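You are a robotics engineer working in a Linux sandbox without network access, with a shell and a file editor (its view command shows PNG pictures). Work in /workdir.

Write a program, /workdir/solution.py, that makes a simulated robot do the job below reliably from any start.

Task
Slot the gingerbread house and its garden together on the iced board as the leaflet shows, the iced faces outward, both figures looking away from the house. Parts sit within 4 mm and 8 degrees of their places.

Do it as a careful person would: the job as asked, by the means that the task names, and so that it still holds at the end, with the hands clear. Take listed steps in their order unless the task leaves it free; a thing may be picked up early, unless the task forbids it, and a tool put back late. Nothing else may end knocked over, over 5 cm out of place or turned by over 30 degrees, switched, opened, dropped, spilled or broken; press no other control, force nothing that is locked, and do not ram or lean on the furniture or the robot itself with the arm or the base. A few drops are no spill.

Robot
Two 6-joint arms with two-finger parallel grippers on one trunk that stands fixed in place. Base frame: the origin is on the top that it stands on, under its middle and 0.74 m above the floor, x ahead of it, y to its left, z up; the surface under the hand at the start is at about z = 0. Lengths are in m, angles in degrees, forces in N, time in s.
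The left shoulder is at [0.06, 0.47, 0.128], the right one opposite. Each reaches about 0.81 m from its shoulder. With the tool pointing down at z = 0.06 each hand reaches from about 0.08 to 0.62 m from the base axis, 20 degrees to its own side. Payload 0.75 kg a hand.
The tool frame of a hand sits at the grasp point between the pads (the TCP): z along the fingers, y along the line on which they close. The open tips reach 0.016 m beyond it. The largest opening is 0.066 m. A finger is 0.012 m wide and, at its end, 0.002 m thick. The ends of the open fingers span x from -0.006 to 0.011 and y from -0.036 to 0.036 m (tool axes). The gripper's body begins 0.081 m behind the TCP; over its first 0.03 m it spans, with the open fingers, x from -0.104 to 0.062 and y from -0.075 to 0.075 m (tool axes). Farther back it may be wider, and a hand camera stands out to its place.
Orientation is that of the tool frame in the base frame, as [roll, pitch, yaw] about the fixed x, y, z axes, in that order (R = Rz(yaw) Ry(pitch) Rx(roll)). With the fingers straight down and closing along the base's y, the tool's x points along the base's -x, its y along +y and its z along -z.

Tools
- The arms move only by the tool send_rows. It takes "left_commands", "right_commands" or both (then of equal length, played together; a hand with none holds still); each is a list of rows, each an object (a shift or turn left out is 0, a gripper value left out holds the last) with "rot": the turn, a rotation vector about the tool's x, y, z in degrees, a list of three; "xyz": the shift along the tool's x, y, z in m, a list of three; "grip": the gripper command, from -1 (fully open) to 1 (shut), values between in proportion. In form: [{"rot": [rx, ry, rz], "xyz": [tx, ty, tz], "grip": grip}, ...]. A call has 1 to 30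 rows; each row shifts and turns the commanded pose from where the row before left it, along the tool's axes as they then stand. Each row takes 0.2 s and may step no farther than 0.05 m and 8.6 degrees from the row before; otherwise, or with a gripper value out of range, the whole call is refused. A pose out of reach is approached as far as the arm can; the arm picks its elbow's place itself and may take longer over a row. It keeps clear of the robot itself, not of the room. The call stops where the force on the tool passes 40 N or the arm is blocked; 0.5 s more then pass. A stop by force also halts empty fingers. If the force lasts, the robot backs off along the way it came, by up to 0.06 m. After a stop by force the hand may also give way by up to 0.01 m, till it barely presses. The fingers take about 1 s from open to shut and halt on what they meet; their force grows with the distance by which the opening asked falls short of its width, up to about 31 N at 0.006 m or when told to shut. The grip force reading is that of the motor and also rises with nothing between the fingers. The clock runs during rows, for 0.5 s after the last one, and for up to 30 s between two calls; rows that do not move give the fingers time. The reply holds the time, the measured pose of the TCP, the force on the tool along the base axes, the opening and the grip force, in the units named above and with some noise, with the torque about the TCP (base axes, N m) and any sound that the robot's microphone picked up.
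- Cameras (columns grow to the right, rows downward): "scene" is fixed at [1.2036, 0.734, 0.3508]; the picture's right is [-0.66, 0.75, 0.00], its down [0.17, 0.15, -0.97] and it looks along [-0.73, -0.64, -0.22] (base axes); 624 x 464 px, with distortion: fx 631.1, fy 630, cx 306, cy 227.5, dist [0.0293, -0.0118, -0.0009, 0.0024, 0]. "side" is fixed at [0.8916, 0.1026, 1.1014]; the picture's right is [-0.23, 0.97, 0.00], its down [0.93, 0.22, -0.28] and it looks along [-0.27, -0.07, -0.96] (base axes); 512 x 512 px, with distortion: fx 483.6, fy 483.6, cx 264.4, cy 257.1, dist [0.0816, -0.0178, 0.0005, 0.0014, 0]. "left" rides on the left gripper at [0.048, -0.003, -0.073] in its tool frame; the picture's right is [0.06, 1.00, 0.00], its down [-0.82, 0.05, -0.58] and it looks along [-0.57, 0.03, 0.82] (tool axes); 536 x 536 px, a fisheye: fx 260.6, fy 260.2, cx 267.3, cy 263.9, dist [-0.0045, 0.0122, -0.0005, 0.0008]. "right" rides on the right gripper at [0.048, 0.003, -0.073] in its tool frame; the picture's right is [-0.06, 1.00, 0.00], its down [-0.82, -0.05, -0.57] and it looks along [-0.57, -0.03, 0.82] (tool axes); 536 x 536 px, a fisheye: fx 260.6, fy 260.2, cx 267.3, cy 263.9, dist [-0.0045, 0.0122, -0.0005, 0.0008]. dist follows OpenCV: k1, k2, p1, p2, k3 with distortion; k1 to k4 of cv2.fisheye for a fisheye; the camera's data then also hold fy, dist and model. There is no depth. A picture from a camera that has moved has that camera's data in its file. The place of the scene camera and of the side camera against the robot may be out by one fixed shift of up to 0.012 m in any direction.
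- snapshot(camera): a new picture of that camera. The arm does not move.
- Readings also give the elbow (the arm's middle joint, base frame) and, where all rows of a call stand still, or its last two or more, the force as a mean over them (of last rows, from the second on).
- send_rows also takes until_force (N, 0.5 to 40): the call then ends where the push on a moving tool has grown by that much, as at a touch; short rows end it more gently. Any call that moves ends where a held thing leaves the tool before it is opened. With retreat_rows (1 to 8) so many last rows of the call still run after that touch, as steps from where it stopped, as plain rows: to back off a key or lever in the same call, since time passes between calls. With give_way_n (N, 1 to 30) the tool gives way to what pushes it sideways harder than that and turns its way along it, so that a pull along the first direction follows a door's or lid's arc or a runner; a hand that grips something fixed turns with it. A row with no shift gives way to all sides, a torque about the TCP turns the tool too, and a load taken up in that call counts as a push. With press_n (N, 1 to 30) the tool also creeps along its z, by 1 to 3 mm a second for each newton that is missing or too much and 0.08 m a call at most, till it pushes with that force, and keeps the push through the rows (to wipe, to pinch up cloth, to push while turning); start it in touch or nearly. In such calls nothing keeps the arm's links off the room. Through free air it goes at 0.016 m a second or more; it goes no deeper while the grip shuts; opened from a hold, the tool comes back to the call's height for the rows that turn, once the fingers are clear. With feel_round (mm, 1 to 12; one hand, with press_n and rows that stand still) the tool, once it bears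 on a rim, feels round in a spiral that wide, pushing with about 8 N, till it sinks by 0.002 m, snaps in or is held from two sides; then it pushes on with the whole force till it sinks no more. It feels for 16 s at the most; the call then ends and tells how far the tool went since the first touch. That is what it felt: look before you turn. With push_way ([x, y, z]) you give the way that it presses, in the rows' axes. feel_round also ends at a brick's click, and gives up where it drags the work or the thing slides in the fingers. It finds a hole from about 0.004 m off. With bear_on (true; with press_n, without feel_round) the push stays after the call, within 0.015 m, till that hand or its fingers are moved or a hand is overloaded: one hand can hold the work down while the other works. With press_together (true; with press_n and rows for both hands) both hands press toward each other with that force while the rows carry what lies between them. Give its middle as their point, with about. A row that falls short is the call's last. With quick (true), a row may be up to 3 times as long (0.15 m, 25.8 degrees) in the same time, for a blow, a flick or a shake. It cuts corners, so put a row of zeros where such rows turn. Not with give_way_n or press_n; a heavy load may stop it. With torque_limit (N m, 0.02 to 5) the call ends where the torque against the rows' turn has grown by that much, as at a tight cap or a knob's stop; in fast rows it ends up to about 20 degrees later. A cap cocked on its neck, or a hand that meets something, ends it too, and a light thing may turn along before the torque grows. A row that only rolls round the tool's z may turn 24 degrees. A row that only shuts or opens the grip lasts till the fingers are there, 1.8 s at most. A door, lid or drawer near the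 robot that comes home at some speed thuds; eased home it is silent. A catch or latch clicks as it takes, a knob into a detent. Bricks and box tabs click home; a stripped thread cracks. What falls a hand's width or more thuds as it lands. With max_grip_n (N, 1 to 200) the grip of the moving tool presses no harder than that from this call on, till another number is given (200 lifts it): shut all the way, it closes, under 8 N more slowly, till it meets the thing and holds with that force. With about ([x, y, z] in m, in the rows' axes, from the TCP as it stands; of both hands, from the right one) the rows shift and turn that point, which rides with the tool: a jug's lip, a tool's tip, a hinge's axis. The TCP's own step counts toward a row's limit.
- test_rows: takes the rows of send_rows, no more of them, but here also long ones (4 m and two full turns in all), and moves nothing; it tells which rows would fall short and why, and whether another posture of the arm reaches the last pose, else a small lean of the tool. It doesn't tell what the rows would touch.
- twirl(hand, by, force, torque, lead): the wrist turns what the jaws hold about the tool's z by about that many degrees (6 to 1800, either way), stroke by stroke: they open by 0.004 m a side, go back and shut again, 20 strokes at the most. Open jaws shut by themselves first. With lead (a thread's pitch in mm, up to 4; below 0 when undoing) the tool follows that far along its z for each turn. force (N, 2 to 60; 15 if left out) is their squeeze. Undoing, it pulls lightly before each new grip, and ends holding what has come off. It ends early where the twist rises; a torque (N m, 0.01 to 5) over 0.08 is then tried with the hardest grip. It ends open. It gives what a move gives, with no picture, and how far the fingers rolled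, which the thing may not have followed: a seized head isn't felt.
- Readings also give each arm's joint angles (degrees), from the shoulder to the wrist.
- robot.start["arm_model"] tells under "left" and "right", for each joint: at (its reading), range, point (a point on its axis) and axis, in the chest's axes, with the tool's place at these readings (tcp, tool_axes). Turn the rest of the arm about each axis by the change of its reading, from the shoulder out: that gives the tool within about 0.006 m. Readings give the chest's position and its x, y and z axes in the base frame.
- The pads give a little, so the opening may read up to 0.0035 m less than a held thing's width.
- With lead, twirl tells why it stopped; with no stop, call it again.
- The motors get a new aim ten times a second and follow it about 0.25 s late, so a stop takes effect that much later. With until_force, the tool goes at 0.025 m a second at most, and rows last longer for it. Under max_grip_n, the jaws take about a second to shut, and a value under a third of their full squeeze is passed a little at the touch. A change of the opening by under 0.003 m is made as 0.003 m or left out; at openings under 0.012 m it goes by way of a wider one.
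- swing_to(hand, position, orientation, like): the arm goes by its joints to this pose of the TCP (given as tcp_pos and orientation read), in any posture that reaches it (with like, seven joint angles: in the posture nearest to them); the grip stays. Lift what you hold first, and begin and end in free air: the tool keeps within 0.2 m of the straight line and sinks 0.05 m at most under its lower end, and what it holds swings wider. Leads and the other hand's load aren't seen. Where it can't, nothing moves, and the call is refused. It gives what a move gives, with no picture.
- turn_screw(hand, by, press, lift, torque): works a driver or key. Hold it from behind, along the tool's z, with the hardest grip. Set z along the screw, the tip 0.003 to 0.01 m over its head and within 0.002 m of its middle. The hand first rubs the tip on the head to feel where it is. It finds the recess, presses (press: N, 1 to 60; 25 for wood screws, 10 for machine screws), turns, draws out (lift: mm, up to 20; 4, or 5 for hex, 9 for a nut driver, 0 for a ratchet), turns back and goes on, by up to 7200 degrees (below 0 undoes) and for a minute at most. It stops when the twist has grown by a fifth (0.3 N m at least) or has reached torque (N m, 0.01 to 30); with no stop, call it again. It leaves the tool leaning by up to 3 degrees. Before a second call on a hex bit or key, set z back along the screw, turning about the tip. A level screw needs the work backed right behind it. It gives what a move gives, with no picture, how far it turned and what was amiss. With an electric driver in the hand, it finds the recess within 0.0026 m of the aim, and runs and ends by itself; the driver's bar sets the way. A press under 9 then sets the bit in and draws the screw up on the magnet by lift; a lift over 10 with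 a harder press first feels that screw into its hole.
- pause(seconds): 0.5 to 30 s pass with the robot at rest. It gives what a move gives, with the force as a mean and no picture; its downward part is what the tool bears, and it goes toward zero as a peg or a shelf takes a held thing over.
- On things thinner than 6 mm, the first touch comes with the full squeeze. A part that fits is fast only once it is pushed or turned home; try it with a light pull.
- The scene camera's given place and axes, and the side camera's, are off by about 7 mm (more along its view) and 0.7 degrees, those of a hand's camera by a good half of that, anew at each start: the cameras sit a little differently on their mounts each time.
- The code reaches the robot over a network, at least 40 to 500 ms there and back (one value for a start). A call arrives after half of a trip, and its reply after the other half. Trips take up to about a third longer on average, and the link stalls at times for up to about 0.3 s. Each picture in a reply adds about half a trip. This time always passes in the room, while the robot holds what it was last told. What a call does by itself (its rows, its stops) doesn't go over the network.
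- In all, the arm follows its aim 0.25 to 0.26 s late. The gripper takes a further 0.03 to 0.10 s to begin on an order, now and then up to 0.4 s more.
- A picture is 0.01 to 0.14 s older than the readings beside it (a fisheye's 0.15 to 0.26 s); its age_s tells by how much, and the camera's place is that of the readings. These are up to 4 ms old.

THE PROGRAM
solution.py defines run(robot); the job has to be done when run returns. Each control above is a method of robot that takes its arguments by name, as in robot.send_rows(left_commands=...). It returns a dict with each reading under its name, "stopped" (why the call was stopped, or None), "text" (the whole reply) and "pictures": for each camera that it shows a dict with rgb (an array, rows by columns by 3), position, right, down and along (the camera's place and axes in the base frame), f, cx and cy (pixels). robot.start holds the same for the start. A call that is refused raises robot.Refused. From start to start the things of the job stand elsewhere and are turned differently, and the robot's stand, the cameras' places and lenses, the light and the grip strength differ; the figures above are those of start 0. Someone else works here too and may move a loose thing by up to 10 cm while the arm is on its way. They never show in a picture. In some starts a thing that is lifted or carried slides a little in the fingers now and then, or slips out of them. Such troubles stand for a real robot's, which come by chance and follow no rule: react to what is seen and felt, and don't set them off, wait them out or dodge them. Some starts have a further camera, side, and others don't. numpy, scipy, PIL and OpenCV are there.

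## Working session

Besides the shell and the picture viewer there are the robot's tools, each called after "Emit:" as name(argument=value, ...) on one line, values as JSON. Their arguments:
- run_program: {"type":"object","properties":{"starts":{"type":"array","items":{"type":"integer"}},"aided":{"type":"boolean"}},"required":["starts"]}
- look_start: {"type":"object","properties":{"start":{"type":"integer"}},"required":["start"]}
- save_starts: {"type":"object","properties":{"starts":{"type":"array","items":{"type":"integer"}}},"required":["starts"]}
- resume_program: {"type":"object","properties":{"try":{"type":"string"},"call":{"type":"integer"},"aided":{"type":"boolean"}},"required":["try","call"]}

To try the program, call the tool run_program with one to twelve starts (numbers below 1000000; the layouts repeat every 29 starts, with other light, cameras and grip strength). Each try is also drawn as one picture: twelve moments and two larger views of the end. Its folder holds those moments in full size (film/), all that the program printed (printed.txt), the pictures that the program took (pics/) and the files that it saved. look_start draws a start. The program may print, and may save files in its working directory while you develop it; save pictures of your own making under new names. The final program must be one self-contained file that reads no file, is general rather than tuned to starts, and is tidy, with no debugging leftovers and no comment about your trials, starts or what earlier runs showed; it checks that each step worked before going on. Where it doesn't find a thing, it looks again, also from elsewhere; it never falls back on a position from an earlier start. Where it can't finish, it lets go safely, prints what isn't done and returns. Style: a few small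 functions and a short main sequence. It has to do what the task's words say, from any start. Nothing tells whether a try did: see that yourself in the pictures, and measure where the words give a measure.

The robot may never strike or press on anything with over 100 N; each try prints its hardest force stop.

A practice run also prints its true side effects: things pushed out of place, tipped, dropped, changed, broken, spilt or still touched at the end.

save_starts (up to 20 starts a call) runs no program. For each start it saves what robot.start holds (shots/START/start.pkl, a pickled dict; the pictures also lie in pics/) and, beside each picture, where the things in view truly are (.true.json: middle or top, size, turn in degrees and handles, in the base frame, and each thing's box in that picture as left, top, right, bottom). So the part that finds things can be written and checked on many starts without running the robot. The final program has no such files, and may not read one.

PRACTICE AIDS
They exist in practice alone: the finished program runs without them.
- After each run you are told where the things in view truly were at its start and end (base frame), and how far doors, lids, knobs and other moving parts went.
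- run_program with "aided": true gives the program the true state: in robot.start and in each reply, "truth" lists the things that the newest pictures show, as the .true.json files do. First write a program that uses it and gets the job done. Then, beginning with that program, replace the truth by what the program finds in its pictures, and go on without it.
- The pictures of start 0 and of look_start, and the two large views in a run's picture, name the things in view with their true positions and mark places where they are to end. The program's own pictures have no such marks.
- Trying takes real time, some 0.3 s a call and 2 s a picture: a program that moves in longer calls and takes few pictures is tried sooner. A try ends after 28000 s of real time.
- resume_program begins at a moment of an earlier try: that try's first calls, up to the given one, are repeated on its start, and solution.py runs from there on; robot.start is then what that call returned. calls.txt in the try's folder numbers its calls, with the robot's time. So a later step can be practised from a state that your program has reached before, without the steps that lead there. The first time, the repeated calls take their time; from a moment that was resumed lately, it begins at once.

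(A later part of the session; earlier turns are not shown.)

```bash
cd /workdir && cat src/p1_math.py src/p2_kit.py
```

```text
"""Builds the gingerbread house and its garden on the iced board, in the leaflet's order.

The hand cameras match edge models of the kit to their pictures. One Kalman filter holds the pose of
every thing and the errors of both arms, so each picture also calibrates the arm that took it. Every
pick and every fit is planned free of collisions, felt home with a light touch and checked by eye.
"""
import cv2
import numpy as np
from scipy.spatial.transform import Rotation

MM, DEG = 1e-3, np.pi / 180
EX, EY, EZ = np.eye(3)
RNG = np.random.default_rng(0)


class Trouble(Exception):
    """A step did not work out; the caller looks again and retries."""


# ---------------------------------------------------------------- poses

def unit(v):
    return v / (np.linalg.norm(v, axis=-1, keepdims=True) + 1e-12)


def shift(v):
    pose = np.eye(4)
    pose[:3, 3] = v
    return pose


def turn(vector, about=(0, 0, 0)):
    pose = np.eye(4)
    pose[:3, :3] = cv2.Rodrigues(np.asarray(vector, float))[0]
    pose[:3, 3] = about - pose[:3, :3] @ about
    return pose


def at(x=0., y=0., z=0., yaw=0., pitch=0., roll=0.):
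    """A pose from millimetres and degrees."""
    return shift(np.array([x, y, z]) * MM) @ turn(EZ * yaw * DEG) @ turn(EY * pitch * DEG) @ turn(EX * roll * DEG)


def aimed(origin, z, y):
    """The frame with this z axis whose y axis lies nearest to the given one."""
    pose, z = shift(origin), unit(z)
    y = unit(y - z * (y @ z))
    pose[:3, :3] = np.c_[np.cross(y, z), y, z]
    return pose


def inverse(pose):
    result = np.eye(4)
    result[:3, :3] = pose[:3, :3].T
    result[:3, 3] = -pose[:3, 3] @ pose[:3, :3]
    return result


def apply(pose, points):
    return points @ pose[:3, :3].T + pose[:3, 3]


def from_twist(twist):
    return shift(twist[:3]) @ turn(twist[3:])


def to_twist(pose):
    return np.r_[pose[:3, 3], Rotation.from_matrix(pose[:3, :3]).as_rotvec()]


def adjoint(pose):
    result = np.zeros((6, 6))
    result[:3, :3] = result[3:, 3:] = pose[:3, :3]
    result[:3, 3:] = np.cross(pose[:3, 3], pose[:3, :3].T).T
    return result


def gap(a, b):
    """Distance and angle between two poses."""
    twist = to_twist(inverse(a) @ b)
    return np.linalg.norm(twist[:3]), np.linalg.norm(twist[3:])


def blend(a, b, share):
    return a @ from_twist(to_twist(inverse(a) @ b) * share)


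def heading(pose):
    return np.arctan2(pose[1, 0], pose[0, 0])


def wrap(angle):
    return (angle + np.pi) % (2 * np.pi) - np.pi


def sigmas(x, y, z, rx, ry, rz):
    """Standard deviations of a pose from millimetres and degrees."""
    return np.array([x * MM, y * MM, z * MM, rx * DEG, ry * DEG, rz * DEG])


# ---------------------------------------------------------------- kinematics

UPPER_ARM, FOREARM, HAND = np.array([0.05955, 0, 0.3]), 0.3, 0.1998
JOINT_AXES = (2, 1, 1, 2, 1, 2)
LOW, HIGH = np.array([[-120, -70, 24, -130, 14, -165], [120, 67, 150, 130, 116, 165]]) * DEG


def chain(shoulder, q):
    """Tool poses, joint axes and points on these axes for joint angles of shape (..., 6)."""
    frame, axes, frames = np.eye(3), [], []
    for joint, axis in enumerate(JOINT_AXES):
        i, j = (axis + 1) % 3, (axis + 2) % 3
        step = np.zeros(q.shape[:-1] + (3, 3))
        step[..., axis, axis] = 1
        step[..., i, i] = step[..., j, j] = np.cos(q[..., joint])
        step[..., j, i] = np.sin(q[..., joint])
        step[..., i, j] = -step[..., j, i]
        frame = frame @ step
        frames.append(frame)
        axes.append(frame[..., axis])
    elbow = shoulder + frames[1] @ UPPER_ARM
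    wrist = elbow + FOREARM * frames[2][..., 2]
    tool = np.zeros(q.shape[:-1] + (4, 4))
    tool[..., :3, :3], tool[..., :3, 3], tool[..., 3, 3] = frame, wrist + HAND * frame[..., 2], 1
    base = shoulder + 0 * elbow
    return tool, np.stack(axes, -2), np.stack([base, base, elbow, wrist, wrist, wrist], -2)


def joint_angles(shoulder, tool):
    """Joint angles, elbow up and wrist bent down, for tool poses (..., 4, 4); NaN out of reach."""
    wrist = tool[..., :3, 3] - HAND * tool[..., :3, 2] - shoulder
    out, up = np.hypot(wrist[..., 0], wrist[..., 1]), wrist[..., 2]
    upper, crook = np.linalg.norm(UPPER_ARM), np.arctan2(UPPER_ARM[0], UPPER_ARM[2])
    cosine = (out ** 2 + up ** 2 - upper ** 2 - FOREARM ** 2) / (2 * upper * FOREARM)
    bend = np.where(np.abs(cosine) <= 1, np.arccos(np.clip(cosine, -1, 1)), np.nan)
    q = np.zeros(out.shape + (6,))
    q[..., 0] = np.arctan2(wrist[..., 1], wrist[..., 0])
    q[..., 1] = np.arctan2(out, up) - np.arctan2(FOREARM * np.sin(bend), upper + FOREARM * cosine) - crook
    q[..., 2] = bend + crook
    rest = np.swapaxes(chain(shoulder, q)[0][..., :3, :3], -1, -2) @ tool[..., :3, :3]
    q[..., 3] = np.arctan2(rest[..., 1, 2], rest[..., 0, 2])
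    q[..., 4] = np.arccos(np.clip(rest[..., 2, 2], -1, 1))
    q[..., 5] = np.arctan2(rest[..., 2, 1], -rest[..., 2, 0])
    return q


def within_limits(q):
    return ((q > LOW) & (q < HIGH)).all(-1)


def gravity_torques(tool, axes, points):
    """What the weight of the links puts on each joint, in N m."""
    masses = ((1.0, (points[1] + points[2]) / 2, 1), (0.9, (points[2] + points[3]) / 2, 2),
              (0.9, apply(tool, np.array([-0.02, 0, -0.1])), 5))
    return sum(9.81 * mass * np.sum(np.cross(EZ, centre - points) * axes, 1) * (np.arange(6) <= last)
               for mass, centre, last in masses)


def hand_spheres():
    """Rows of x, y, z and radius that fill the shut gripper, and the way each moves as it opens."""
    rows = []
    for depth in (1.3, 4, 7.5, 11.5, 16.5, 22.5, 30, 38, 47, 57, 68, 80):
        radius = min(1 + 0.24 * depth, 15.5)
        low, high = -2 - 0.384 * min(depth, 66) + radius, 8.5 + 0.33 * min(depth, 66) - radius
        for x in np.linspace(low, high, int(np.ceil((high - low) / (1.4 * radius))) + 1):
            rows += [(x, side * radius, 16 - depth, radius, side) for side in (-1, 1)]
    rows += [(x, y, -91, 19, 0) for x in (-14, 18) for y in (-66, -40, -13, 13, 40, 66)]
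    rows += [(54, 0, -86, 17, 0), (-80, 0, -116, 35, 0), (-45, 0, -116, 35, 0)]
    rows += [(0, 0, z, 43, 0) for z in (-128, -165, -200)]
    rows = np.array(rows)
    return rows[:, :4] * MM, rows[:, 4]


HAND_SPHERES, JAW_SIDES = hand_spheres()


# ---------------------------------------------------------------- shapes (outlines in mm)

ANY, WOOD, BISCUIT, GREEN, WHITE, CHOCOLATE, RED, YELLOW, DARK = range(9)
FLAT = at(roll=-90)


def box(x0, x1, z0, z1, corner=0.):
    if not corner:
        return np.array([(x0, z0), (x1, z0), (x1, z1), (x0, z1)], float)
    centres = box(x0 + corner, x1 - corner, z0 + corner, z1 - corner)
    return np.vstack([arc(x, z, corner, 180 + 90 * i, 270 + 90 * i, 4) for i, (x, z) in enumerate(centres)])


def arc(x, z, radius, start, end, count):
    angles = np.linspace(start, end, count) * DEG
    return np.c_[x + radius * np.cos(angles), z + radius * np.sin(angles)]


def disc(x, z, radius):
    return arc(x, z, radius, 0, 337.5, 16)


def mirrored(*pieces):
    """A symmetric outline from its right half, given from the bottom up."""
    half = np.vstack(pieces)
    return np.vstack([half, half[half[:, 0] > 1e-6][::-1] * (-1, 1)])


def tab(half_width):
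    return [(half_width - 1.5, -10), (half_width, -8.5), (half_width, 0)]


def dots(colour, radius, *places):
    return [(colour, disc(side * x, z, radius)) for x, z in places for side in ((1, -1) if x else (1,))]


class Slab:
    """Outlines in the x-z plane of a frame, thickened along its y; the -y face may carry patches of colour.

    The first outline runs anticlockwise and holes run clockwise.
    """

    def __init__(self, outlines, colour, thickness=6., patches=(), both=False, rim=None, frame=np.eye(4)):
        self.half, self.colour, self.both, self.frame = thickness * MM / 2, colour, both, frame
        self.rim = colour if rim is None else rim
        outlines = [ring * MM for ring in outlines]
        patches = [(shade, ring * MM) for shade, ring in patches]
        self.starts = np.vstack(outlines)
        self.sides = np.vstack([np.roll(ring, -1, 0) - ring for ring in outlines])
        low, high = self.starts.min(0), self.starts.max(0)
        self.centre = np.insert((low + high) / 2, 1, 0)
        self.extent = np.insert((high - low) / 2, 1, self.half)
        self.size = (high - low).max()
        self.paint(outlines, patches, low - 12 * MM, high + 12 * MM)
        self.trace(outlines, patches)

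    def paint(self, outlines, patches, low, high):
        """Rasters of the colour and of the signed distance from the outline."""
        self.low, self.high, self.cell = low, high, max(0.2 * MM, self.size / 700)
        self.colours = np.zeros(np.ceil((high - low) / self.cell).astype(int)[::-1] + 2, np.uint8)
        for shade, rings in [(self.colour, outlines)] + [(shade, [ring]) for shade, ring in patches]:
            cv2.fillPoly(self.colours, [np.int32((ring - low) / self.cell * 16) for ring in rings], shade, shift=4)
        inside = np.uint8(self.colours > 0)
        self.distances = self.cell * (cv2.distanceTransform(1 - inside, cv2.DIST_L2, 5)
                                      - cv2.distanceTransform(inside, cv2.DIST_L2, 5))

    def trace(self, outlines, patches):
        """Points on all edges, each with its tangent and the normals of the two faces that meet there."""
        spacing, rows = np.clip(self.size / 50, 1.2 * MM, 4 * MM), []
        for ring, is_patch in [(ring, False) for ring in outlines] + [(ring, True) for _, ring in patches]:
            corners = np.insert(ring, 1, 0, 1)
            sides = np.roll(corners, -1, 0) - corners
            normals = np.cross(EY, unit(sides))
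            lengths = np.linalg.norm(sides, axis=1)
            ends = np.cumsum(lengths)
            along = np.arange(spacing / 2, ends[-1], spacing)
            k = np.searchsorted(ends, along)
            points = corners[k] + sides[k] * (1 - (ends[k] - along) / lengths[k])[:, None]
            for face in (-EY,) if is_patch and not self.both else (-EY, EY):
                rows.append(np.stack([points + face * self.half, unit(sides[k]), face + 0 * points,
                                      normals[k] * (not is_patch)], 1))
            before = np.roll(normals, 1, 0)
            convex = (np.sum(before * unit(sides), 1) < -0.02) & (not is_patch)
            count = int(np.ceil(2 * self.half / spacing))
            for y in (np.arange(count) + 0.5) / count * 2 - 1:
                rows.append(np.stack([corners + EY * y * self.half, EY + 0 * corners, before, normals], 1)[convex])
        self.edges = np.vstack(rows)

    def lookup(self, raster, flat):
        cells = ((np.clip(flat, self.low, self.high) - self.low) / self.cell + 0.5).astype(int)
        return raster[cells[..., 1], cells[..., 0]]

    def distance(self, points):
        """Signed distance of points in the slab's frame."""
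        flat = points[..., ::2]
        across = np.maximum(self.lookup(self.distances, flat),
                            np.linalg.norm(np.maximum(np.abs(points - self.centre) - self.extent, 0)[..., ::2], axis=-1)
                            - np.all((flat > self.low) & (flat < self.high), -1))
        through = np.abs(points[..., 1]) - self.half
        return np.where((across > 0) & (through > 0), np.hypot(across, through), np.maximum(across, through))

    def hit(self, origin, rays):
        """Range and colour at which rays from one origin meet the slab; the range is infinite at a miss."""
        ranges, colours = np.full(len(rays), np.inf), np.zeros(len(rays), int)
        with np.errstate(divide="ignore", invalid="ignore"):
            walls = (self.centre + self.extent * np.array([-1.001, 1.001])[:, None, None] - origin) / rays
            enter, leave = np.maximum(walls.min(0).max(1), 0), walls.max(0).min(1)
            k = np.flatnonzero(enter < leave)
            colour = self.lookup(self.colours, (origin + rays[k] * enter[k, None])[:, ::2])
            on_face = (colour > 0) & (walls.min(0).argmax(1)[k] == 1)
            ranges[k[on_face]] = enter[k[on_face]]
            colours[k[on_face]] = colour[on_face] if self.both or origin[1] < 0 else self.colour
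            k = k[~on_face]
            way, start = rays[k][:, None, ::2], self.starts - origin[::2]
            scale = way[..., 0] * self.sides[:, 1] - way[..., 1] * self.sides[:, 0]
            far = (start[:, 0] * self.sides[:, 1] - start[:, 1] * self.sides[:, 0]) / scale
            share = (start[:, 0] * way[..., 1] - start[:, 1] * way[..., 0]) / scale
            met = (share >= 0) & (share <= 1) & (far >= enter[k, None]) & (far <= leave[k, None])
        ranges[k], colours[k] = np.where(met, far, np.inf).min(1, initial=np.inf), self.rim
        return ranges, colours


def gable(doorway, patches):
    down, out = np.array([np.cos(PITCH * DEG), -np.sin(PITCH * DEG)]), np.array([np.sin(PITCH * DEG), np.cos(PITCH * DEG)])
    peg = [(0, APEX) + down * (ROOF_DROP + s) + out * h
           for s, h in ((10, 0), (10, 8.5), (8.5, 10), (-8.5, 10), (-10, 8.5), (-10, 0))]
    notch = [(36.7, 0), (38.2, 1.5), (38.2, 29), (45.8, 29), (45.8, 1.5), (47.3, 0), (56, 0), (56, 52)]
    return [Slab([mirrored(*doorway, notch, peg, [(0, APEX)])], BISCUIT, patches=patches + dots(YELLOW, 6, (0, 69)))]


PITCH, APEX, ROOF_DROP = 40, 99, 43
BOUGHS = [(26, 0), (26, 3), (12.5, 22), (20.3, 22), (20.3, 23.5), (10.4, 41.3), (15, 41.3)]
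BOARD_SLOTS = [(42, 30, 6.8, 41), (0, -12, 17, 6.8), (108, 60, 25, 6.8), (36, -62, 17, 6.8), (95, -90, 31, 6.8)]
SHAPES = {
    "board": [Slab([box(-140, 140, -110, 110, 12)], WHITE, 18, rim=ANY, frame=at(z=-9) @ FLAT, patches=[
        (DARK, box(side * x - a / 2, side * x + a / 2, y - b / 2, y + b / 2))
        for x, y, a, b in BOARD_SLOTS for side in ((1, -1) if x else (1,))] + dots(DARK, 2.3, (108, -25)))],
    "rack": [Slab([box(-110, 110, -140, 140, 10)], WOOD, 20, frame=at(z=-10) @ FLAT)],
    "leaflet": [Slab([box(-213.5, 213.5, 0, 300)], WHITE, 3, rim=ANY, frame=at(roll=-30) @ at(y=1.5))],
    "wall": [Slab([mirrored(tab(20), [(56, 0), (56, 56), (47.3, 56), (45.8, 54.5), (45.8, 28), (38.2, 28),
                                      (38.2, 54.5), (36.7, 56)])], BISCUIT, patches=dots(RED, 3, (8, 8), (24, 8)))],
    "door": [Slab([mirrored(tab(8), [(12, 0)], arc(0, 28, 12, 0, 90, 5))], CHOCOLATE)],
    "door gable": gable([arc(0, 28, 13.5, 90, 0, 5), [(13.5, 0)]], dots(GREEN, 3, (27.5, 20), (27.5, 33.5), (27.5, 47))),
    "window gable": gable([], []),
    "roof": [Slab([box(-62, 62, -42, 42), box(37.5, 46.5, -11.5, 11.5)[::-1], box(-46.5, -37.5, -11.5, 11.5)[::-1]],
                  BISCUIT, patches=dots(YELLOW, 4.3, (55, 0)) + dots(RED, 4, (18, 11), (18, -11))
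                  + dots(GREEN, 4, (0, 11), (0, -11)))],
    "chimney": [Slab([mirrored([(0, 10), (12, 0), (15, 0), (15, 30.5)])], BISCUIT, 23.5),
                Slab([box(-16.5, 16.5, 30.5, 35)], WHITE, 26)],
    "lower tree": [Slab([mirrored(tab(12), BOUGHS, [(9.7, 54), (5.2, 54), (3.7, 52.5), (3.7, 26)])], GREEN)],
    "upper tree": [Slab([mirrored([(3.7, 27), (3.7, 1.5), (5.2, 0)], BOUGHS, [(0, 78)])], GREEN)],
    "lollipop": [Slab([disc(0, 0, 10)], RED, 0.2, both=True), Slab([box(-2, 2, -50, -9)], WHITE, 0.2, both=True)],
    "snowman": [Slab([mirrored(tab(8), [(13, 0), (13, 2), (10.5, 2.3)], arc(0, 13, 15, -30, 60, 4),
                               arc(0, 35, 10, -54, 90, 5))], WHITE, patches=dots(RED, 2, (0, 34)))],
    "man": [Slab([mirrored(tab(8), [(11.5, 0), (7, 17.6), (7, 25)], arc(13.5, 29.5, 4.5, -90, 90, 5), [(4, 35)],
                           arc(0, 42.5, 8.5, -45, 90, 5)), np.array([(-2.5, 2), (0, 13), (2.5, 2)])], BISCUIT)],
    "fence": [Slab([mirrored(tab(15), [(32, 0), (32, 24), (24, 32), (16, 24), (8, 32), (0, 24)])], BISCUIT)],
}

# Where the parts stand in each rack, whose frame lies at the middle of its top.
RACKS = {
    "right": [("wall", at(-40, -55)), ("wall", at(-40, 0)), ("door", at(70, -110)),
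              ("door gable", at(-40, 55, -12)), ("window gable", at(-40, 110, -12)),
              ("lower tree", at(75, -55)), ("lower tree", at(75, 0)),
              ("upper tree", at(75, 55, -12)), ("upper tree", at(75, 110, -12))],
    "left": [("roof", at(-35, 35, 30)), ("roof", at(-35, 100, 30)), ("chimney", at(70, -110)),
             ("snowman", at(0, -110)), ("man", at(-70, -110)), ("fence", at(-50, -40)), ("fence", at(50, -40))],
}
RACK_HOLES = [at(80, 35, 38), at(80, 100, 38)]


def roof_place(side):
    return at(0, 30, APEX, yaw=90 * side) @ at(roll=PITCH - 90) @ at(y=-3, z=-ROOF_DROP)


# The leaflet's steps: the kind of part and its pose on the board, whose candy path leads along -y.
STEPS = [("wall", at(42, 30, yaw=90)), ("wall", at(-42, 30, yaw=-90)), ("door", at(0, -12)),
         ("door gable", at(0, -12)), ("window gable", at(0, 72, yaw=180)),
         ("roof", roof_place(1)), ("roof", roof_place(-1)), ("chimney", at(0, 30, 96.8)),
         ("lower tree", at(108, 60)), ("lower tree", at(-108, 60)),
         ("upper tree", at(108, 60, yaw=90)), ("upper tree", at(-108, 60, yaw=90)),
         ("lollipop", at(108, -25, 38)), ("lollipop", at(-108, -25, 38)),
         ("snowman", at(36, -62)), ("man", at(-36, -62)), ("fence", at(95, -90)), ("fence", at(-95, -90))]
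```

```bash
cd /workdir && cat src/p3_belief.py src/p4_vision.py
```

```text
# ---------------------------------------------------------------- what is believed

class Belief:
    """The joint covariance of everything that is estimated; the means live in their owners."""

    def __init__(self):
        self.covariance, self.owners = np.zeros((0, 0)), []

    def add(self, owner, sigma):
        start = len(self.covariance)
        self.covariance = np.pad(self.covariance, (0, len(sigma)))
        owner.block = np.arange(start, start + len(sigma))
        self.owners.append(owner)
        self.reset(owner.block, sigma)

    def reset(self, block, sigma):
        self.fade(block, sigma, 0)

    def fade(self, block, sigma, kept):
        self.covariance[block] *= kept
        self.covariance[:, block] *= kept
        self.loosen(block, sigma * np.sqrt(1 - kept ** 2))

    def loosen(self, block, sigma):
        self.covariance[block, block] += sigma ** 2

    def correct(self, linearise):
        """An iterated Kalman update; linearise gives a twist's Jacobian and its normal equations."""
        done = np.zeros(len(self.covariance))
        for _ in range(3):
            jacobian, hessian, gradient = linearise()
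            spread = self.covariance @ jacobian.T
            gain = spread @ np.linalg.inv(np.eye(6) + hessian @ jacobian @ spread)
            step = gain @ (gradient + hessian @ jacobian @ done) - done
            for owner in self.owners:
                if step[owner.block].any():
                    owner.nudge(step[owner.block])
            done += step
        self.covariance -= gain @ hessian @ spread.T
        self.covariance = (self.covariance + self.covariance.T) / 2


class Thing:
    """A rigid thing, placed relative to a parent: another thing, an arm or, with None, the table."""

    def __init__(self, belief, kind, parent, local, sigma):
        self.belief, self.kind, self.parent, self.local = belief, kind, parent, local
        self.shape, self.support, self.edges_seen = SHAPES[kind], 0., 0
        belief.add(self, sigma)

    def pose(self):
        return self.parent.pose() @ self.local if self.parent else self.local

    def put(self, parent, local, sigma):
        self.parent, self.local = parent, local
        self.belief.reset(self.block, sigma)

    def nudge(self, step):
        self.local = self.local @ from_twist(step)

    def jacobian(self):
        """How the thing's twist in the base frame depends on all estimated errors."""
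        result = self.parent.jacobian() if self.parent else np.zeros((6, len(self.belief.covariance)))
        result[:, self.block] = adjoint(self.pose())
        return result

    def slabs(self, pose, eye):
        return [(slab, pose @ slab.frame) for slab in self.shape]

    def distance(self, pose, points):
        return np.min([slab.distance(apply(inverse(pose @ slab.frame), points)) for slab in self.shape], 0)

    def bounds(self):
        """Middle and radius of a ball around the thing, in its own frame."""
        first = self.shape[0]
        return apply(first.frame, first.centre), np.linalg.norm(first.extent) + 6 * MM

    def spheres(self):
        """Rows of x, y, z and radius that stand for the thing while it is carried."""
        rows = []
        for slab in self.shape:
            grid = np.stack(np.meshgrid(*[np.linspace(c - e + 2 * MM, c + e - 2 * MM, int(e / (4.5 * MM)) + 1 + (e > 4 * MM))
                                          if e > 4 * MM else [c] for c, e in zip(slab.centre, slab.extent)]), -1).reshape(-1, 3)
            grid = grid[slab.distance(grid) < 1 * MM]
            rows.append(np.c_[apply(slab.frame, grid), np.full(len(grid), 3 * MM)])
        return np.vstack(rows)


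class Lollipop(Thing):
    """A ball at the origin and a stick along -z; their outlines turn toward the eye."""

    def slabs(self, pose, eye):
        centre, axis, view = pose[:3, 3], pose[:3, 2], pose[:3, 3] - eye
        return [(self.shape[0], aimed(centre, np.cross(view, axis + 1e-6), view)), (self.shape[1], aimed(centre, axis, view))]

    def distance(self, pose, points):
        local = apply(inverse(pose), points)
        stick = np.linalg.norm(local - np.clip(local[..., 2:], -50 * MM, 0) * EZ, axis=-1) - 2 * MM
        return np.minimum(stick, np.linalg.norm(local, axis=-1) - 10 * MM)

    def bounds(self):
        return -20 * MM * EZ, 33 * MM

    def spheres(self):
        return np.array([(0, 0, 0, 10)] + [(0, 0, -z, 2) for z in range(13, 50, 5)]) * MM


class ArmModel:
    """Where a hand and its camera truly are, given what the motors read."""

    SLACK = sigmas(0.5, 0.5, 0.5, 0.1, 0.1, 0.1)
    JITTER = sigmas(0.1, 0.1, 0.1, 0.03, 0.03, 0.03)
    PRIOR = np.r_[np.array([1.5, 1.5, 2, 2.5, 2.5, 2.5, 0.01, 0.12, 0.15, 0.2, 0.2, 0.01]) * DEG,
                  sigmas(2.5, 2.5, 3, 0.35, 0.35, 0.35), SLACK]

    def __init__(self, belief, name):
        self.belief, self.name, self.side = belief, name, 1 if name == "left" else -1
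        self.shoulder = np.array([0.06, 0.47 * self.side, 0.128])
        self.mount = aimed(np.array([0.0475, -0.003 * self.side, -0.0726]), np.array([-0.5745, 0.0344 * self.side, 0.8178]),
                           np.array([-0.8163, 0.049 * self.side, -0.5755]))
        self.errors = np.r_[np.zeros(6), np.array([0, 0.05, 0.25, 0.15, 0.15, 0]) * DEG, np.zeros(12)]
        self.offsets, self.give, self.mount_error, self.slack = self.errors.reshape(4, 6)
        self.q, self.opening, self.white_balance, self.cached = np.zeros(6), 0.066, None, None
        belief.add(self, self.PRIOR)

    def read(self, q):
        """Takes new joint readings; what was known of the slack fades as the arm moves on."""
        kept = np.exp(-np.abs(q - self.q).max() / (25 * DEG))
        self.belief.fade(self.block[18:], self.SLACK, kept)
        self.slack *= kept
        self.q, self.cached = q, None

    def nudge(self, step):
        self.errors += step
        self.cached = None

    def bend(self, q):
        """How far the true joint angles lie from the readings q."""
        return self.offsets + self.give * gravity_torques(*chain(self.shoulder, q))

    def state(self):
        if self.cached is None:
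            true = self.q + self.bend(self.q)
            self.cached = (true, *chain(self.shoulder, true))
        return self.cached

    def pose(self):
        return self.state()[1] @ from_twist(self.slack)

    def camera(self):
        return self.pose() @ self.mount @ from_twist(self.mount_error)

    def jacobian(self, of_camera=False):
        _, tool, axes, points = self.state()
        joints = np.vstack([np.cross(points, axes).T, axes.T])
        result = np.zeros((6, len(self.belief.covariance)))
        result[:, self.block] = np.hstack([joints, joints * gravity_torques(tool, axes, points),
                                           adjoint(self.camera()) * of_camera, adjoint(tool)])
        return result

    def spheres(self, q, opening):
        """Centres and radii of balls that fill hand and arm at true joint angles of shape (..., 6)."""
        tool, _, points = chain(self.shoulder, q)
        hand = HAND_SPHERES[:, :3] + np.outer(JAW_SIDES * opening / 2, EY)
        hand = hand @ np.swapaxes(tool[..., :3, :3], -1, -2) + tool[..., None, :3, 3]
        shares = np.linspace(0, 1, 7)[1:, None]
        links = [points[..., None, a, :] + shares * (points[..., None, b, :] - points[..., None, a, :])
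                 for a, b in ((3, 2), (2, 1))]
        return np.concatenate([hand] + links, -2), np.r_[HAND_SPHERES[:, 3], np.full(12, 0.045)]


# ---------------------------------------------------------------- seeing

# Log red over green, log green over blue and log brightness of each colour, and how far they vary.
SHADES = np.array([(0, 0, 0), (0.22, 0.52, -0.6), (0.58, 0.58, -1.3), (-0.6, 0.5, -1.7), (0, 0.05, -0.05),
                   (0.4, 0.25, -1.9), (1.35, 0.05, -1.2), (0.2, 1.4, -0.9), (0.15, 0.25, -1.9)])
SPREADS = np.array([(9, 9, 9), (0.06, 0.1, 0.45), (0.09, 0.14, 0.5), (0.25, 0.2, 0.5), (0.08, 0.13, 0.25),
                    (0.18, 0.2, 0.4), (0.3, 0.2, 0.5), (0.12, 0.35, 0.45), (0.25, 0.35, 0.5)])


def shades(rgb):
    logs = np.log(np.maximum(rgb, 0) + 0.03)
    return np.stack([logs[..., 0] - logs[..., 1], logs[..., 1] - logs[..., 2], logs.mean(-1)], -1)


def unlikeness(shade, colour):
    return np.linalg.norm((shade - SHADES[colour]) / SPREADS[colour], axis=-1)


class Picture:
    """A picture of a fisheye hand camera, scaled so that the table's wood has its usual colour."""

    def __init__(self, arm, data):
        self.arm, self.q, self.opening, self.bends = arm, arm.q, arm.opening, np.asarray(data["dist"])
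        self.focal, self.centre = np.array([data["f"], data["fy"]]), np.array([data["cx"], data["cy"]])
        self.rgb = np.float32(data["rgb"]) / 255
        self.lit = cv2.erode(np.uint8(cv2.blur(self.rgb.max(2), (5, 5)) > 0.02), np.ones((5, 5)), borderValue=0)
        if arm.white_balance is None:
            arm.white_balance = self.balance()
        self.rgb *= np.float32(arm.white_balance)

    def balance(self):
        x, y = np.meshgrid(np.arange(0.3, 0.62, 0.005), np.arange(0.2, 0.65, 0.005) * self.arm.side)
        rgb = self.sample(self.project(apply(inverse(self.arm.camera()), np.stack([x, y, 0 * x], -1))))
        wood = rgb[np.linalg.norm((shades(rgb) - SHADES[WOOD]) / (0.15, 0.25, 0.5), axis=-1) < 1.5]
        return np.array([0.74, 0.585, 0.335]) / np.median(wood, 0) if len(wood) > 50 else np.ones(3)

    def stretch(self, angle):
        return 1 + np.polyval(np.r_[self.bends[::-1], 0], angle ** 2)

    def project(self, points):
        radius = np.hypot(points[..., 0], points[..., 1]) + 1e-12
        angle = np.minimum(np.arctan2(radius, points[..., 2]), 1.6)
        return points[..., :2] * (angle * self.stretch(angle) / radius)[..., None] * self.focal + self.centre

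    def rays(self, pixels):
        flat = (pixels - self.centre) / self.focal
        angle = radius = np.linalg.norm(flat, axis=-1) + 1e-12
        for _ in range(4):
            angle = radius / self.stretch(angle)
        return np.concatenate([flat * (np.sin(angle) / radius)[..., None], np.cos(angle)[..., None]], -1)

    def sample(self, pixels, image=None):
        pixels = np.float32(pixels)
        return cv2.remap(self.rgb if image is None else image, pixels[..., 0], pixels[..., 1], cv2.INTER_LINEAR)

    def shows(self, pixels):
        return self.sample(pixels[None], self.lit)[0] > 0 if len(pixels) else np.zeros(0, bool)

    def slopes(self, points, normals):
        """How far edge points move along their normals in the picture for a twist in the camera's frame."""
        pixels = self.project(points)
        along = np.stack([np.sum((self.project(points + 1e-6 * axis) - pixels) * normals, 1) for axis in np.eye(3)], 1) / 1e-6
        return np.c_[along, np.cross(points, along)]

    def find_edges(self, pixels, normals, inner, outer, reach):
        """Offsets and scores of the three likeliest steps from the inner to the outer colour along each normal."""
        offsets = np.arange(-np.ceil(reach) - 2, np.ceil(reach) + 2.1, 0.5)
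        line = pixels[:, None] + offsets[:, None] * normals[:, None]
        aside = 0.7 * normals[:, None, ::-1] * (1, -1)
        profile = (self.sample(line + aside) + self.sample(line - aside)) / 2
        strength = np.linalg.norm(profile[:, 5:-1] + profile[:, 4:-2] - profile[:, 2:-4] - profile[:, 1:-5], axis=-1)
        before, peak, after = strength[:, :-2], strength[:, 1:-1], strength[:, 2:]
        found = offsets[4:-4] + 0.25 * (before - after) / np.minimum(before - 2 * peak + after, -1e-9)
        shade = shades(profile)
        inside, outside = unlikeness(shade, inner[:, None]), unlikeness(shade, outer[:, None])
        contrast = inside[:, 8:] - inside[:, :-8] + np.clip(outside[:, :-8] - outside[:, 8:], -1.5, 1.5)
        score = (np.clip(contrast / 3, 0, 1) * np.exp(-(inside[:, :-8] / 4.5) ** 2) * np.clip(peak / 0.12, 0, 1)
                 * (0.4 + 0.6 * np.exp(-(outside[:, 8:] / 4.5) ** 2)) * ((peak >= before) & (peak > after)))
        best = np.argsort(-score, 1)[:, :3]
        return np.clip(np.take_along_axis(found, best, 1), -99, 99), np.take_along_axis(score, best, 1)


class Sight:
    """Matches things to pictures and feeds what is seen to the belief."""

    def __init__(self, belief, arms, things):
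        self.belief, self.arms, self.things = belief, arms, things

    def family(self, head):
        return [head] + [thing for thing in self.things if thing.parent is head]

    def cast(self, eye, rays, poses):
        """Range, colour and thing that each ray meets first; the robot counts as no thing."""
        with np.errstate(divide="ignore", invalid="ignore"):
            ranges = np.where(rays[:, 2] < 0, -eye[2] / rays[:, 2], 9.)
        spots = eye + rays * ranges[:, None]
        colours = np.where((rays[:, 2] < 0) & (spots[:, 0] < 0.68) & (np.abs(spots[:, 1]) < 0.75), WOOD, ANY)
        owners = np.full(len(rays), None)
        for thing, pose in poses.items():
            middle, radius = thing.bounds()
            toward = apply(pose, middle) - eye
            k = np.flatnonzero(toward @ toward - np.maximum(rays @ toward, 0) ** 2 < radius ** 2)
            for slab, frame in thing.slabs(pose, eye) if len(k) else ():
                far, colour = slab.hit(apply(inverse(frame), eye), rays[k] @ frame[:3, :3])
                nearer = far < ranges[k]
                ranges[k[nearer]], colours[k[nearer]], owners[k[nearer]] = far[nearer], colour[nearer], thing
        for arm in self.arms:
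            centres, radii = arm.spheres(arm.state()[0], arm.opening)
            apart = np.linalg.norm(centres - eye, axis=1) > radii + 0.02
            centres, radii = centres[apart] - eye, radii[apart] + 0.5 * MM
            along = rays @ centres.T
            far = np.where((np.sum(centres ** 2, 1) - along ** 2 < radii ** 2) & (along > 0), along - radii, np.inf).min(1)
            nearer = far < ranges
            ranges[nearer], colours[nearer], owners[nearer] = far[nearer], ANY, None
        return ranges, colours, owners

    def outline(self, picture, members, moved, limit):
        """Edge points of the members, moved in the camera's frame, that should show with a contrast.

        Gives their owners, places in the camera's frame, normals in the picture and inner and outer colours.
        """
        camera = picture.arm.camera()
        eye, displacement = camera[:3, 3], camera @ moved @ inverse(camera)
        poses = {thing: displacement @ thing.pose() if thing in members else thing.pose() for thing in self.things}
        owners, points, tangents = [], [], []
        for thing in members:
            for slab, frame in thing.slabs(poses[thing], eye):
                view = apply(inverse(frame), eye) - slab.edges[:, 0]
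                first, second = (np.sum(view * slab.edges[:, k], 1) > 0 for k in (2, 3))
                edges = slab.edges[((first != second) | first & (slab.rim != slab.colour)) & (slab.colour != WOOD)]
                points.append(apply(inverse(camera) @ frame, edges[:, 0]))
                tangents.append(edges[:, 1] @ (inverse(camera) @ frame)[:3, :3].T)
                owners += [thing] * len(edges)
        owners, points, tangents = np.array(owners), np.vstack(points), np.vstack(tangents)
        pixels = picture.project(points)
        along = picture.project(points + 1e-4 * tangents) - pixels
        density = np.linalg.norm(along, axis=1) * 1e4 * np.linalg.norm(points, axis=1) / picture.focal[0]
        k = np.flatnonzero(picture.shows(pixels) & ((np.arange(len(points)) * 0.618) % 1 < density))
        k = k[np.linspace(0, len(k) - 1, min(len(k), 2 * limit)).astype(int)]
        owners, points, pixels, normals = owners[k], points[k], pixels[k], unit(along[k, ::-1] * (1, -1))
        rays = picture.rays(np.vstack([pixels - 1.3 * normals, pixels + 1.3 * normals])) @ camera[:3, :3].T
        ranges, colours, hits = (result.reshape(2, -1) for result in self.cast(eye, rays, poses))
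        beyond = ranges - np.linalg.norm(points, axis=1)
        own = (hits == owners) & (np.abs(beyond) < 12 * MM)
        flip = ~own[0] | (colours[0] == ANY) | own[1] & (colours[1] != ANY) & (colours[1] < colours[0])
        inner, outer = np.where(flip, colours[::-1], colours)
        k = own.any(0) & (own | (beyond > -3 * MM)).all(0) & (inner != outer) & (inner != ANY) & np.where(flip, own[1], own[0])
        return owners[k], points[k], (normals * np.where(flip, -1, 1)[:, None])[k], inner[k], outer[k]

    def relative(self, picture, thing):
        """How the thing's twist in the camera's frame depends on all estimated errors."""
        return adjoint(inverse(picture.arm.camera())) @ (thing.jacobian() - picture.arm.jacobian(of_camera=True))

    def align(self, picture, members):
        """Finds the rigid move that lays the members' edges on the picture's, from many starts within the doubt.

        Gives the move, the matches, and for every edge point its owner and whether it was matched.
        """
        jacobian = self.relative(picture, members[0])
        doubt = jacobian @ self.belief.covariance @ jacobian.T + np.diag(sigmas(0.2, 0.2, 0.2, 0.02, 0.02, 0.02) ** 2)
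        stiffness, moved, reach = np.linalg.inv(doubt), np.eye(4), np.inf
        while True:
            owners, points, normals, inner, outer = self.outline(picture, members, moved, 100 + 50 * min(len(members), 5))
            if len(points) < 12:
                return moved, None, owners, np.zeros(len(points), bool)
            slopes, pixels = picture.slopes(points, normals), picture.project(points)
            first = reach == np.inf
            reach = np.clip(3 * np.sqrt(np.sum(slopes @ doubt * slopes, 1).mean()), 3, 45) if first else max(3, reach / 4)
            offsets, scores = picture.find_edges(pixels, normals, inner, outer, reach)
            so_far, twists = to_twist(moved), np.zeros((1, 6))
            if first and reach > 3:
                twists = np.vstack([twists, RNG.multivariate_normal(np.zeros(6), 1.5 * doubt, 10 + 2 * int(reach), method="eigh")])
            for width in np.geomspace(max(reach / 3.5, 1.5), max(reach / 20, 0.7), 8):
                misses = offsets - (twists @ slopes.T)[..., None]
                weights = scores * np.exp(-0.5 * (misses / width) ** 2)
                agreement = weights.max(-1)
                misses, weights = np.sum(weights * misses, -1) / (weights.sum(-1) + 1e-9), agreement / width ** 2
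                hessians = np.swapaxes(weights[..., None] * slopes, 1, 2) @ slopes + stiffness
                pulls = (weights * misses) @ slopes - (twists + so_far) @ stiffness
                twists = twists + np.linalg.solve(hessians, pulls[..., None])[..., 0]
            best = np.argmax(agreement.sum(1) - 0.5 * np.sum((twists + so_far) @ stiffness * (twists + so_far), 1))
            before, moved = moved, from_twist(twists[best]) @ moved
            if reach <= 3:
                break
        misses = np.abs(offsets - (slopes @ twists[best])[:, None])
        pick = np.argmax(scores * np.exp(-0.5 * (misses / 1.2) ** 2), 1)[:, None]
        offsets, scores, misses = (np.take_along_axis(values, pick, 1)[:, 0] for values in (offsets, scores, misses))
        matches = apply(inverse(before), points), pixels + offsets[:, None] * normals, normals, scores
        return moved, matches, owners, (scores > 0.15) & (misses < 1.1 + 0.4 * MM * picture.focal[0] / np.linalg.norm(points, axis=1))

    def absorb(self, picture, thing, local, seen, normals, scores, start):
        """Corrects the belief by one thing's matched edge points, given in its own frame."""
        def linearise():
            points = apply(inverse(picture.arm.camera()) @ thing.pose(), local)
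            misses, slopes = np.sum((seen - picture.project(points)) * normals, 1), picture.slopes(points, normals)
            return self.relative(picture, thing), slopes.T * weights @ slopes, slopes.T * weights @ misses

        points = apply(start, local)
        noise = np.hypot(0.35, 0.25 * MM * picture.focal[0] / np.linalg.norm(points, axis=1))
        misses = np.sum((seen - picture.project(points)) * normals, 1)
        weights = scores / (noise ** 2 + 2 * misses ** 2) * min(0.5, 40 / len(local))
        self.belief.correct(linearise)

    def match(self, picture, members, needed=0.5):
        """Matches things that move as one and, if enough of their edges are there, believes it."""
        moved, matches, owners, good = self.align(picture, members)
        accepted = good.sum() >= 15 and good.mean() >= needed
        seen_from = {thing: inverse(picture.arm.camera()) @ thing.pose() for thing in members}
        for thing in members:
            k = good & (owners == thing)
            thing.edges_seen = np.sum(owners == thing)
            thing.support = k.sum() / max(thing.edges_seen, 1)
            if accepted and k.sum() >= 5 and thing.support > 0.3:
                points, seen, normals, scores = (values[k] for values in matches)
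                self.absorb(picture, thing, apply(inverse(seen_from[thing]), points), seen, normals, scores, moved @ seen_from[thing])
        return accepted

    def probes(self, members, base):
        """Points of the members, in the base frame turned by none, with the colour that should (+1) or should not (-1) be there."""
        rows = []
        for thing in members:
            pose = base @ inverse(members[0].pose()) @ thing.pose()
            for slab, frame in thing.slabs(pose, pose[:3, 3] + EZ):
                count = (slab.colour != WOOD) * 4000
                flat = RNG.uniform(slab.low - 8 * MM, slab.high + 8 * MM, (count, 2))
                distance = slab.distance(np.insert(flat, 1, 0, 1))
                points = apply(frame, np.insert(flat, 1, -slab.half, 1))
                inside = (distance < 0) & (slab.lookup(slab.colours, flat) == slab.colour)
                outside = (distance > 4 * MM) & (distance < 0.2 * slab.size + 8 * MM)
                share = int(np.clip(150 / len(members) / len(thing.shape), 16, 60))
                for chosen, sign in ((inside, 1), (outside, -1)):
                    chosen = points[chosen & (points[:, 2] > members[0].shape[0].half * 1.9 * (len(members) > 1) - 1e-4)][:share]
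                    rows += [(*point, slab.colour, sign) for point in chosen]
        return np.array(rows)

    def sweep(self, picture, members, base, region, step, yaws, count):
        """The likeliest poses of the members: base, turned by one of the yaws and shifted within the region."""
        probes = self.probes(members, base)
        border = int(np.hypot(probes[:, 0], probes[:, 1]).max() / step) + 2
        xs, ys = (low + step * np.arange(-border, int((high - low) / step) + border + 1) for low, high in region)
        shade, camera, layers = shades(picture.rgb), inverse(picture.arm.camera()), {}
        keys = [(round(z / (2.5 * step)), int(colour)) for _, _, z, colour, _ in probes]
        likeness = {colour: np.float32(np.exp(-(unlikeness(shade, colour) / 3) ** 2)) for _, colour in set(keys)}
        for level, colour in set(keys):
            grid = np.stack(np.meshgrid(xs, ys, [level * 2.5 * step], indexing="ij"), -1)[:, :, 0]
            layers[level, colour] = cv2.blur(picture.sample(picture.project(apply(camera, grid)), likeness[colour]), (2, 2), anchor=(0, 0))
        scores = np.zeros((len(yaws), len(xs) - 2 * border, len(ys) - 2 * border), np.float32)
        for score, yaw in zip(scores, yaws):
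            cells = np.floor(apply(turn(EZ * yaw), probes[:, :3]) / step).astype(int) + border
            for (i, j, _), key, sign in zip(cells, keys, probes[:, 4]):
                score += np.float32(sign) * layers[key][i:i + score.shape[0], j:j + score.shape[1]]
        poses = []
        for _ in range(count):
            k, i, j = np.unravel_index(scores.argmax(), scores.shape)
            poses.append(shift((xs[i + border], ys[j + border], 0)) @ turn(EZ * yaws[k]) @ base)
            near = int(0.02 / step)
            scores[np.abs(wrap(yaws - yaws[k])) < 25 * DEG, max(i - near, 0):i + near, max(j - near, 0):j + near] = -np.inf
        return poses

    def locate(self, picture, head, base, region, yaws, sigma, step=4 * MM, count=4, needed=0.55):
        """Searches a region for a thing and what stands in it, and believes the best candidate if it is good."""
        members, earlier, ranked = self.family(head), (head.parent, head.local), []
        for pose in self.sweep(picture, members, base, region, step, yaws, count):
            head.put(None, pose, sigma)
            good = self.align(picture, members)[3]
            ranked.append((good.sum() / (len(good) + 15), pose))
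        head.put(None, max(ranked, key=lambda entry: entry[0])[1], sigma)
        if self.match(picture, members, needed):
            return True
        head.put(*earlier, sigma)
        return False
```

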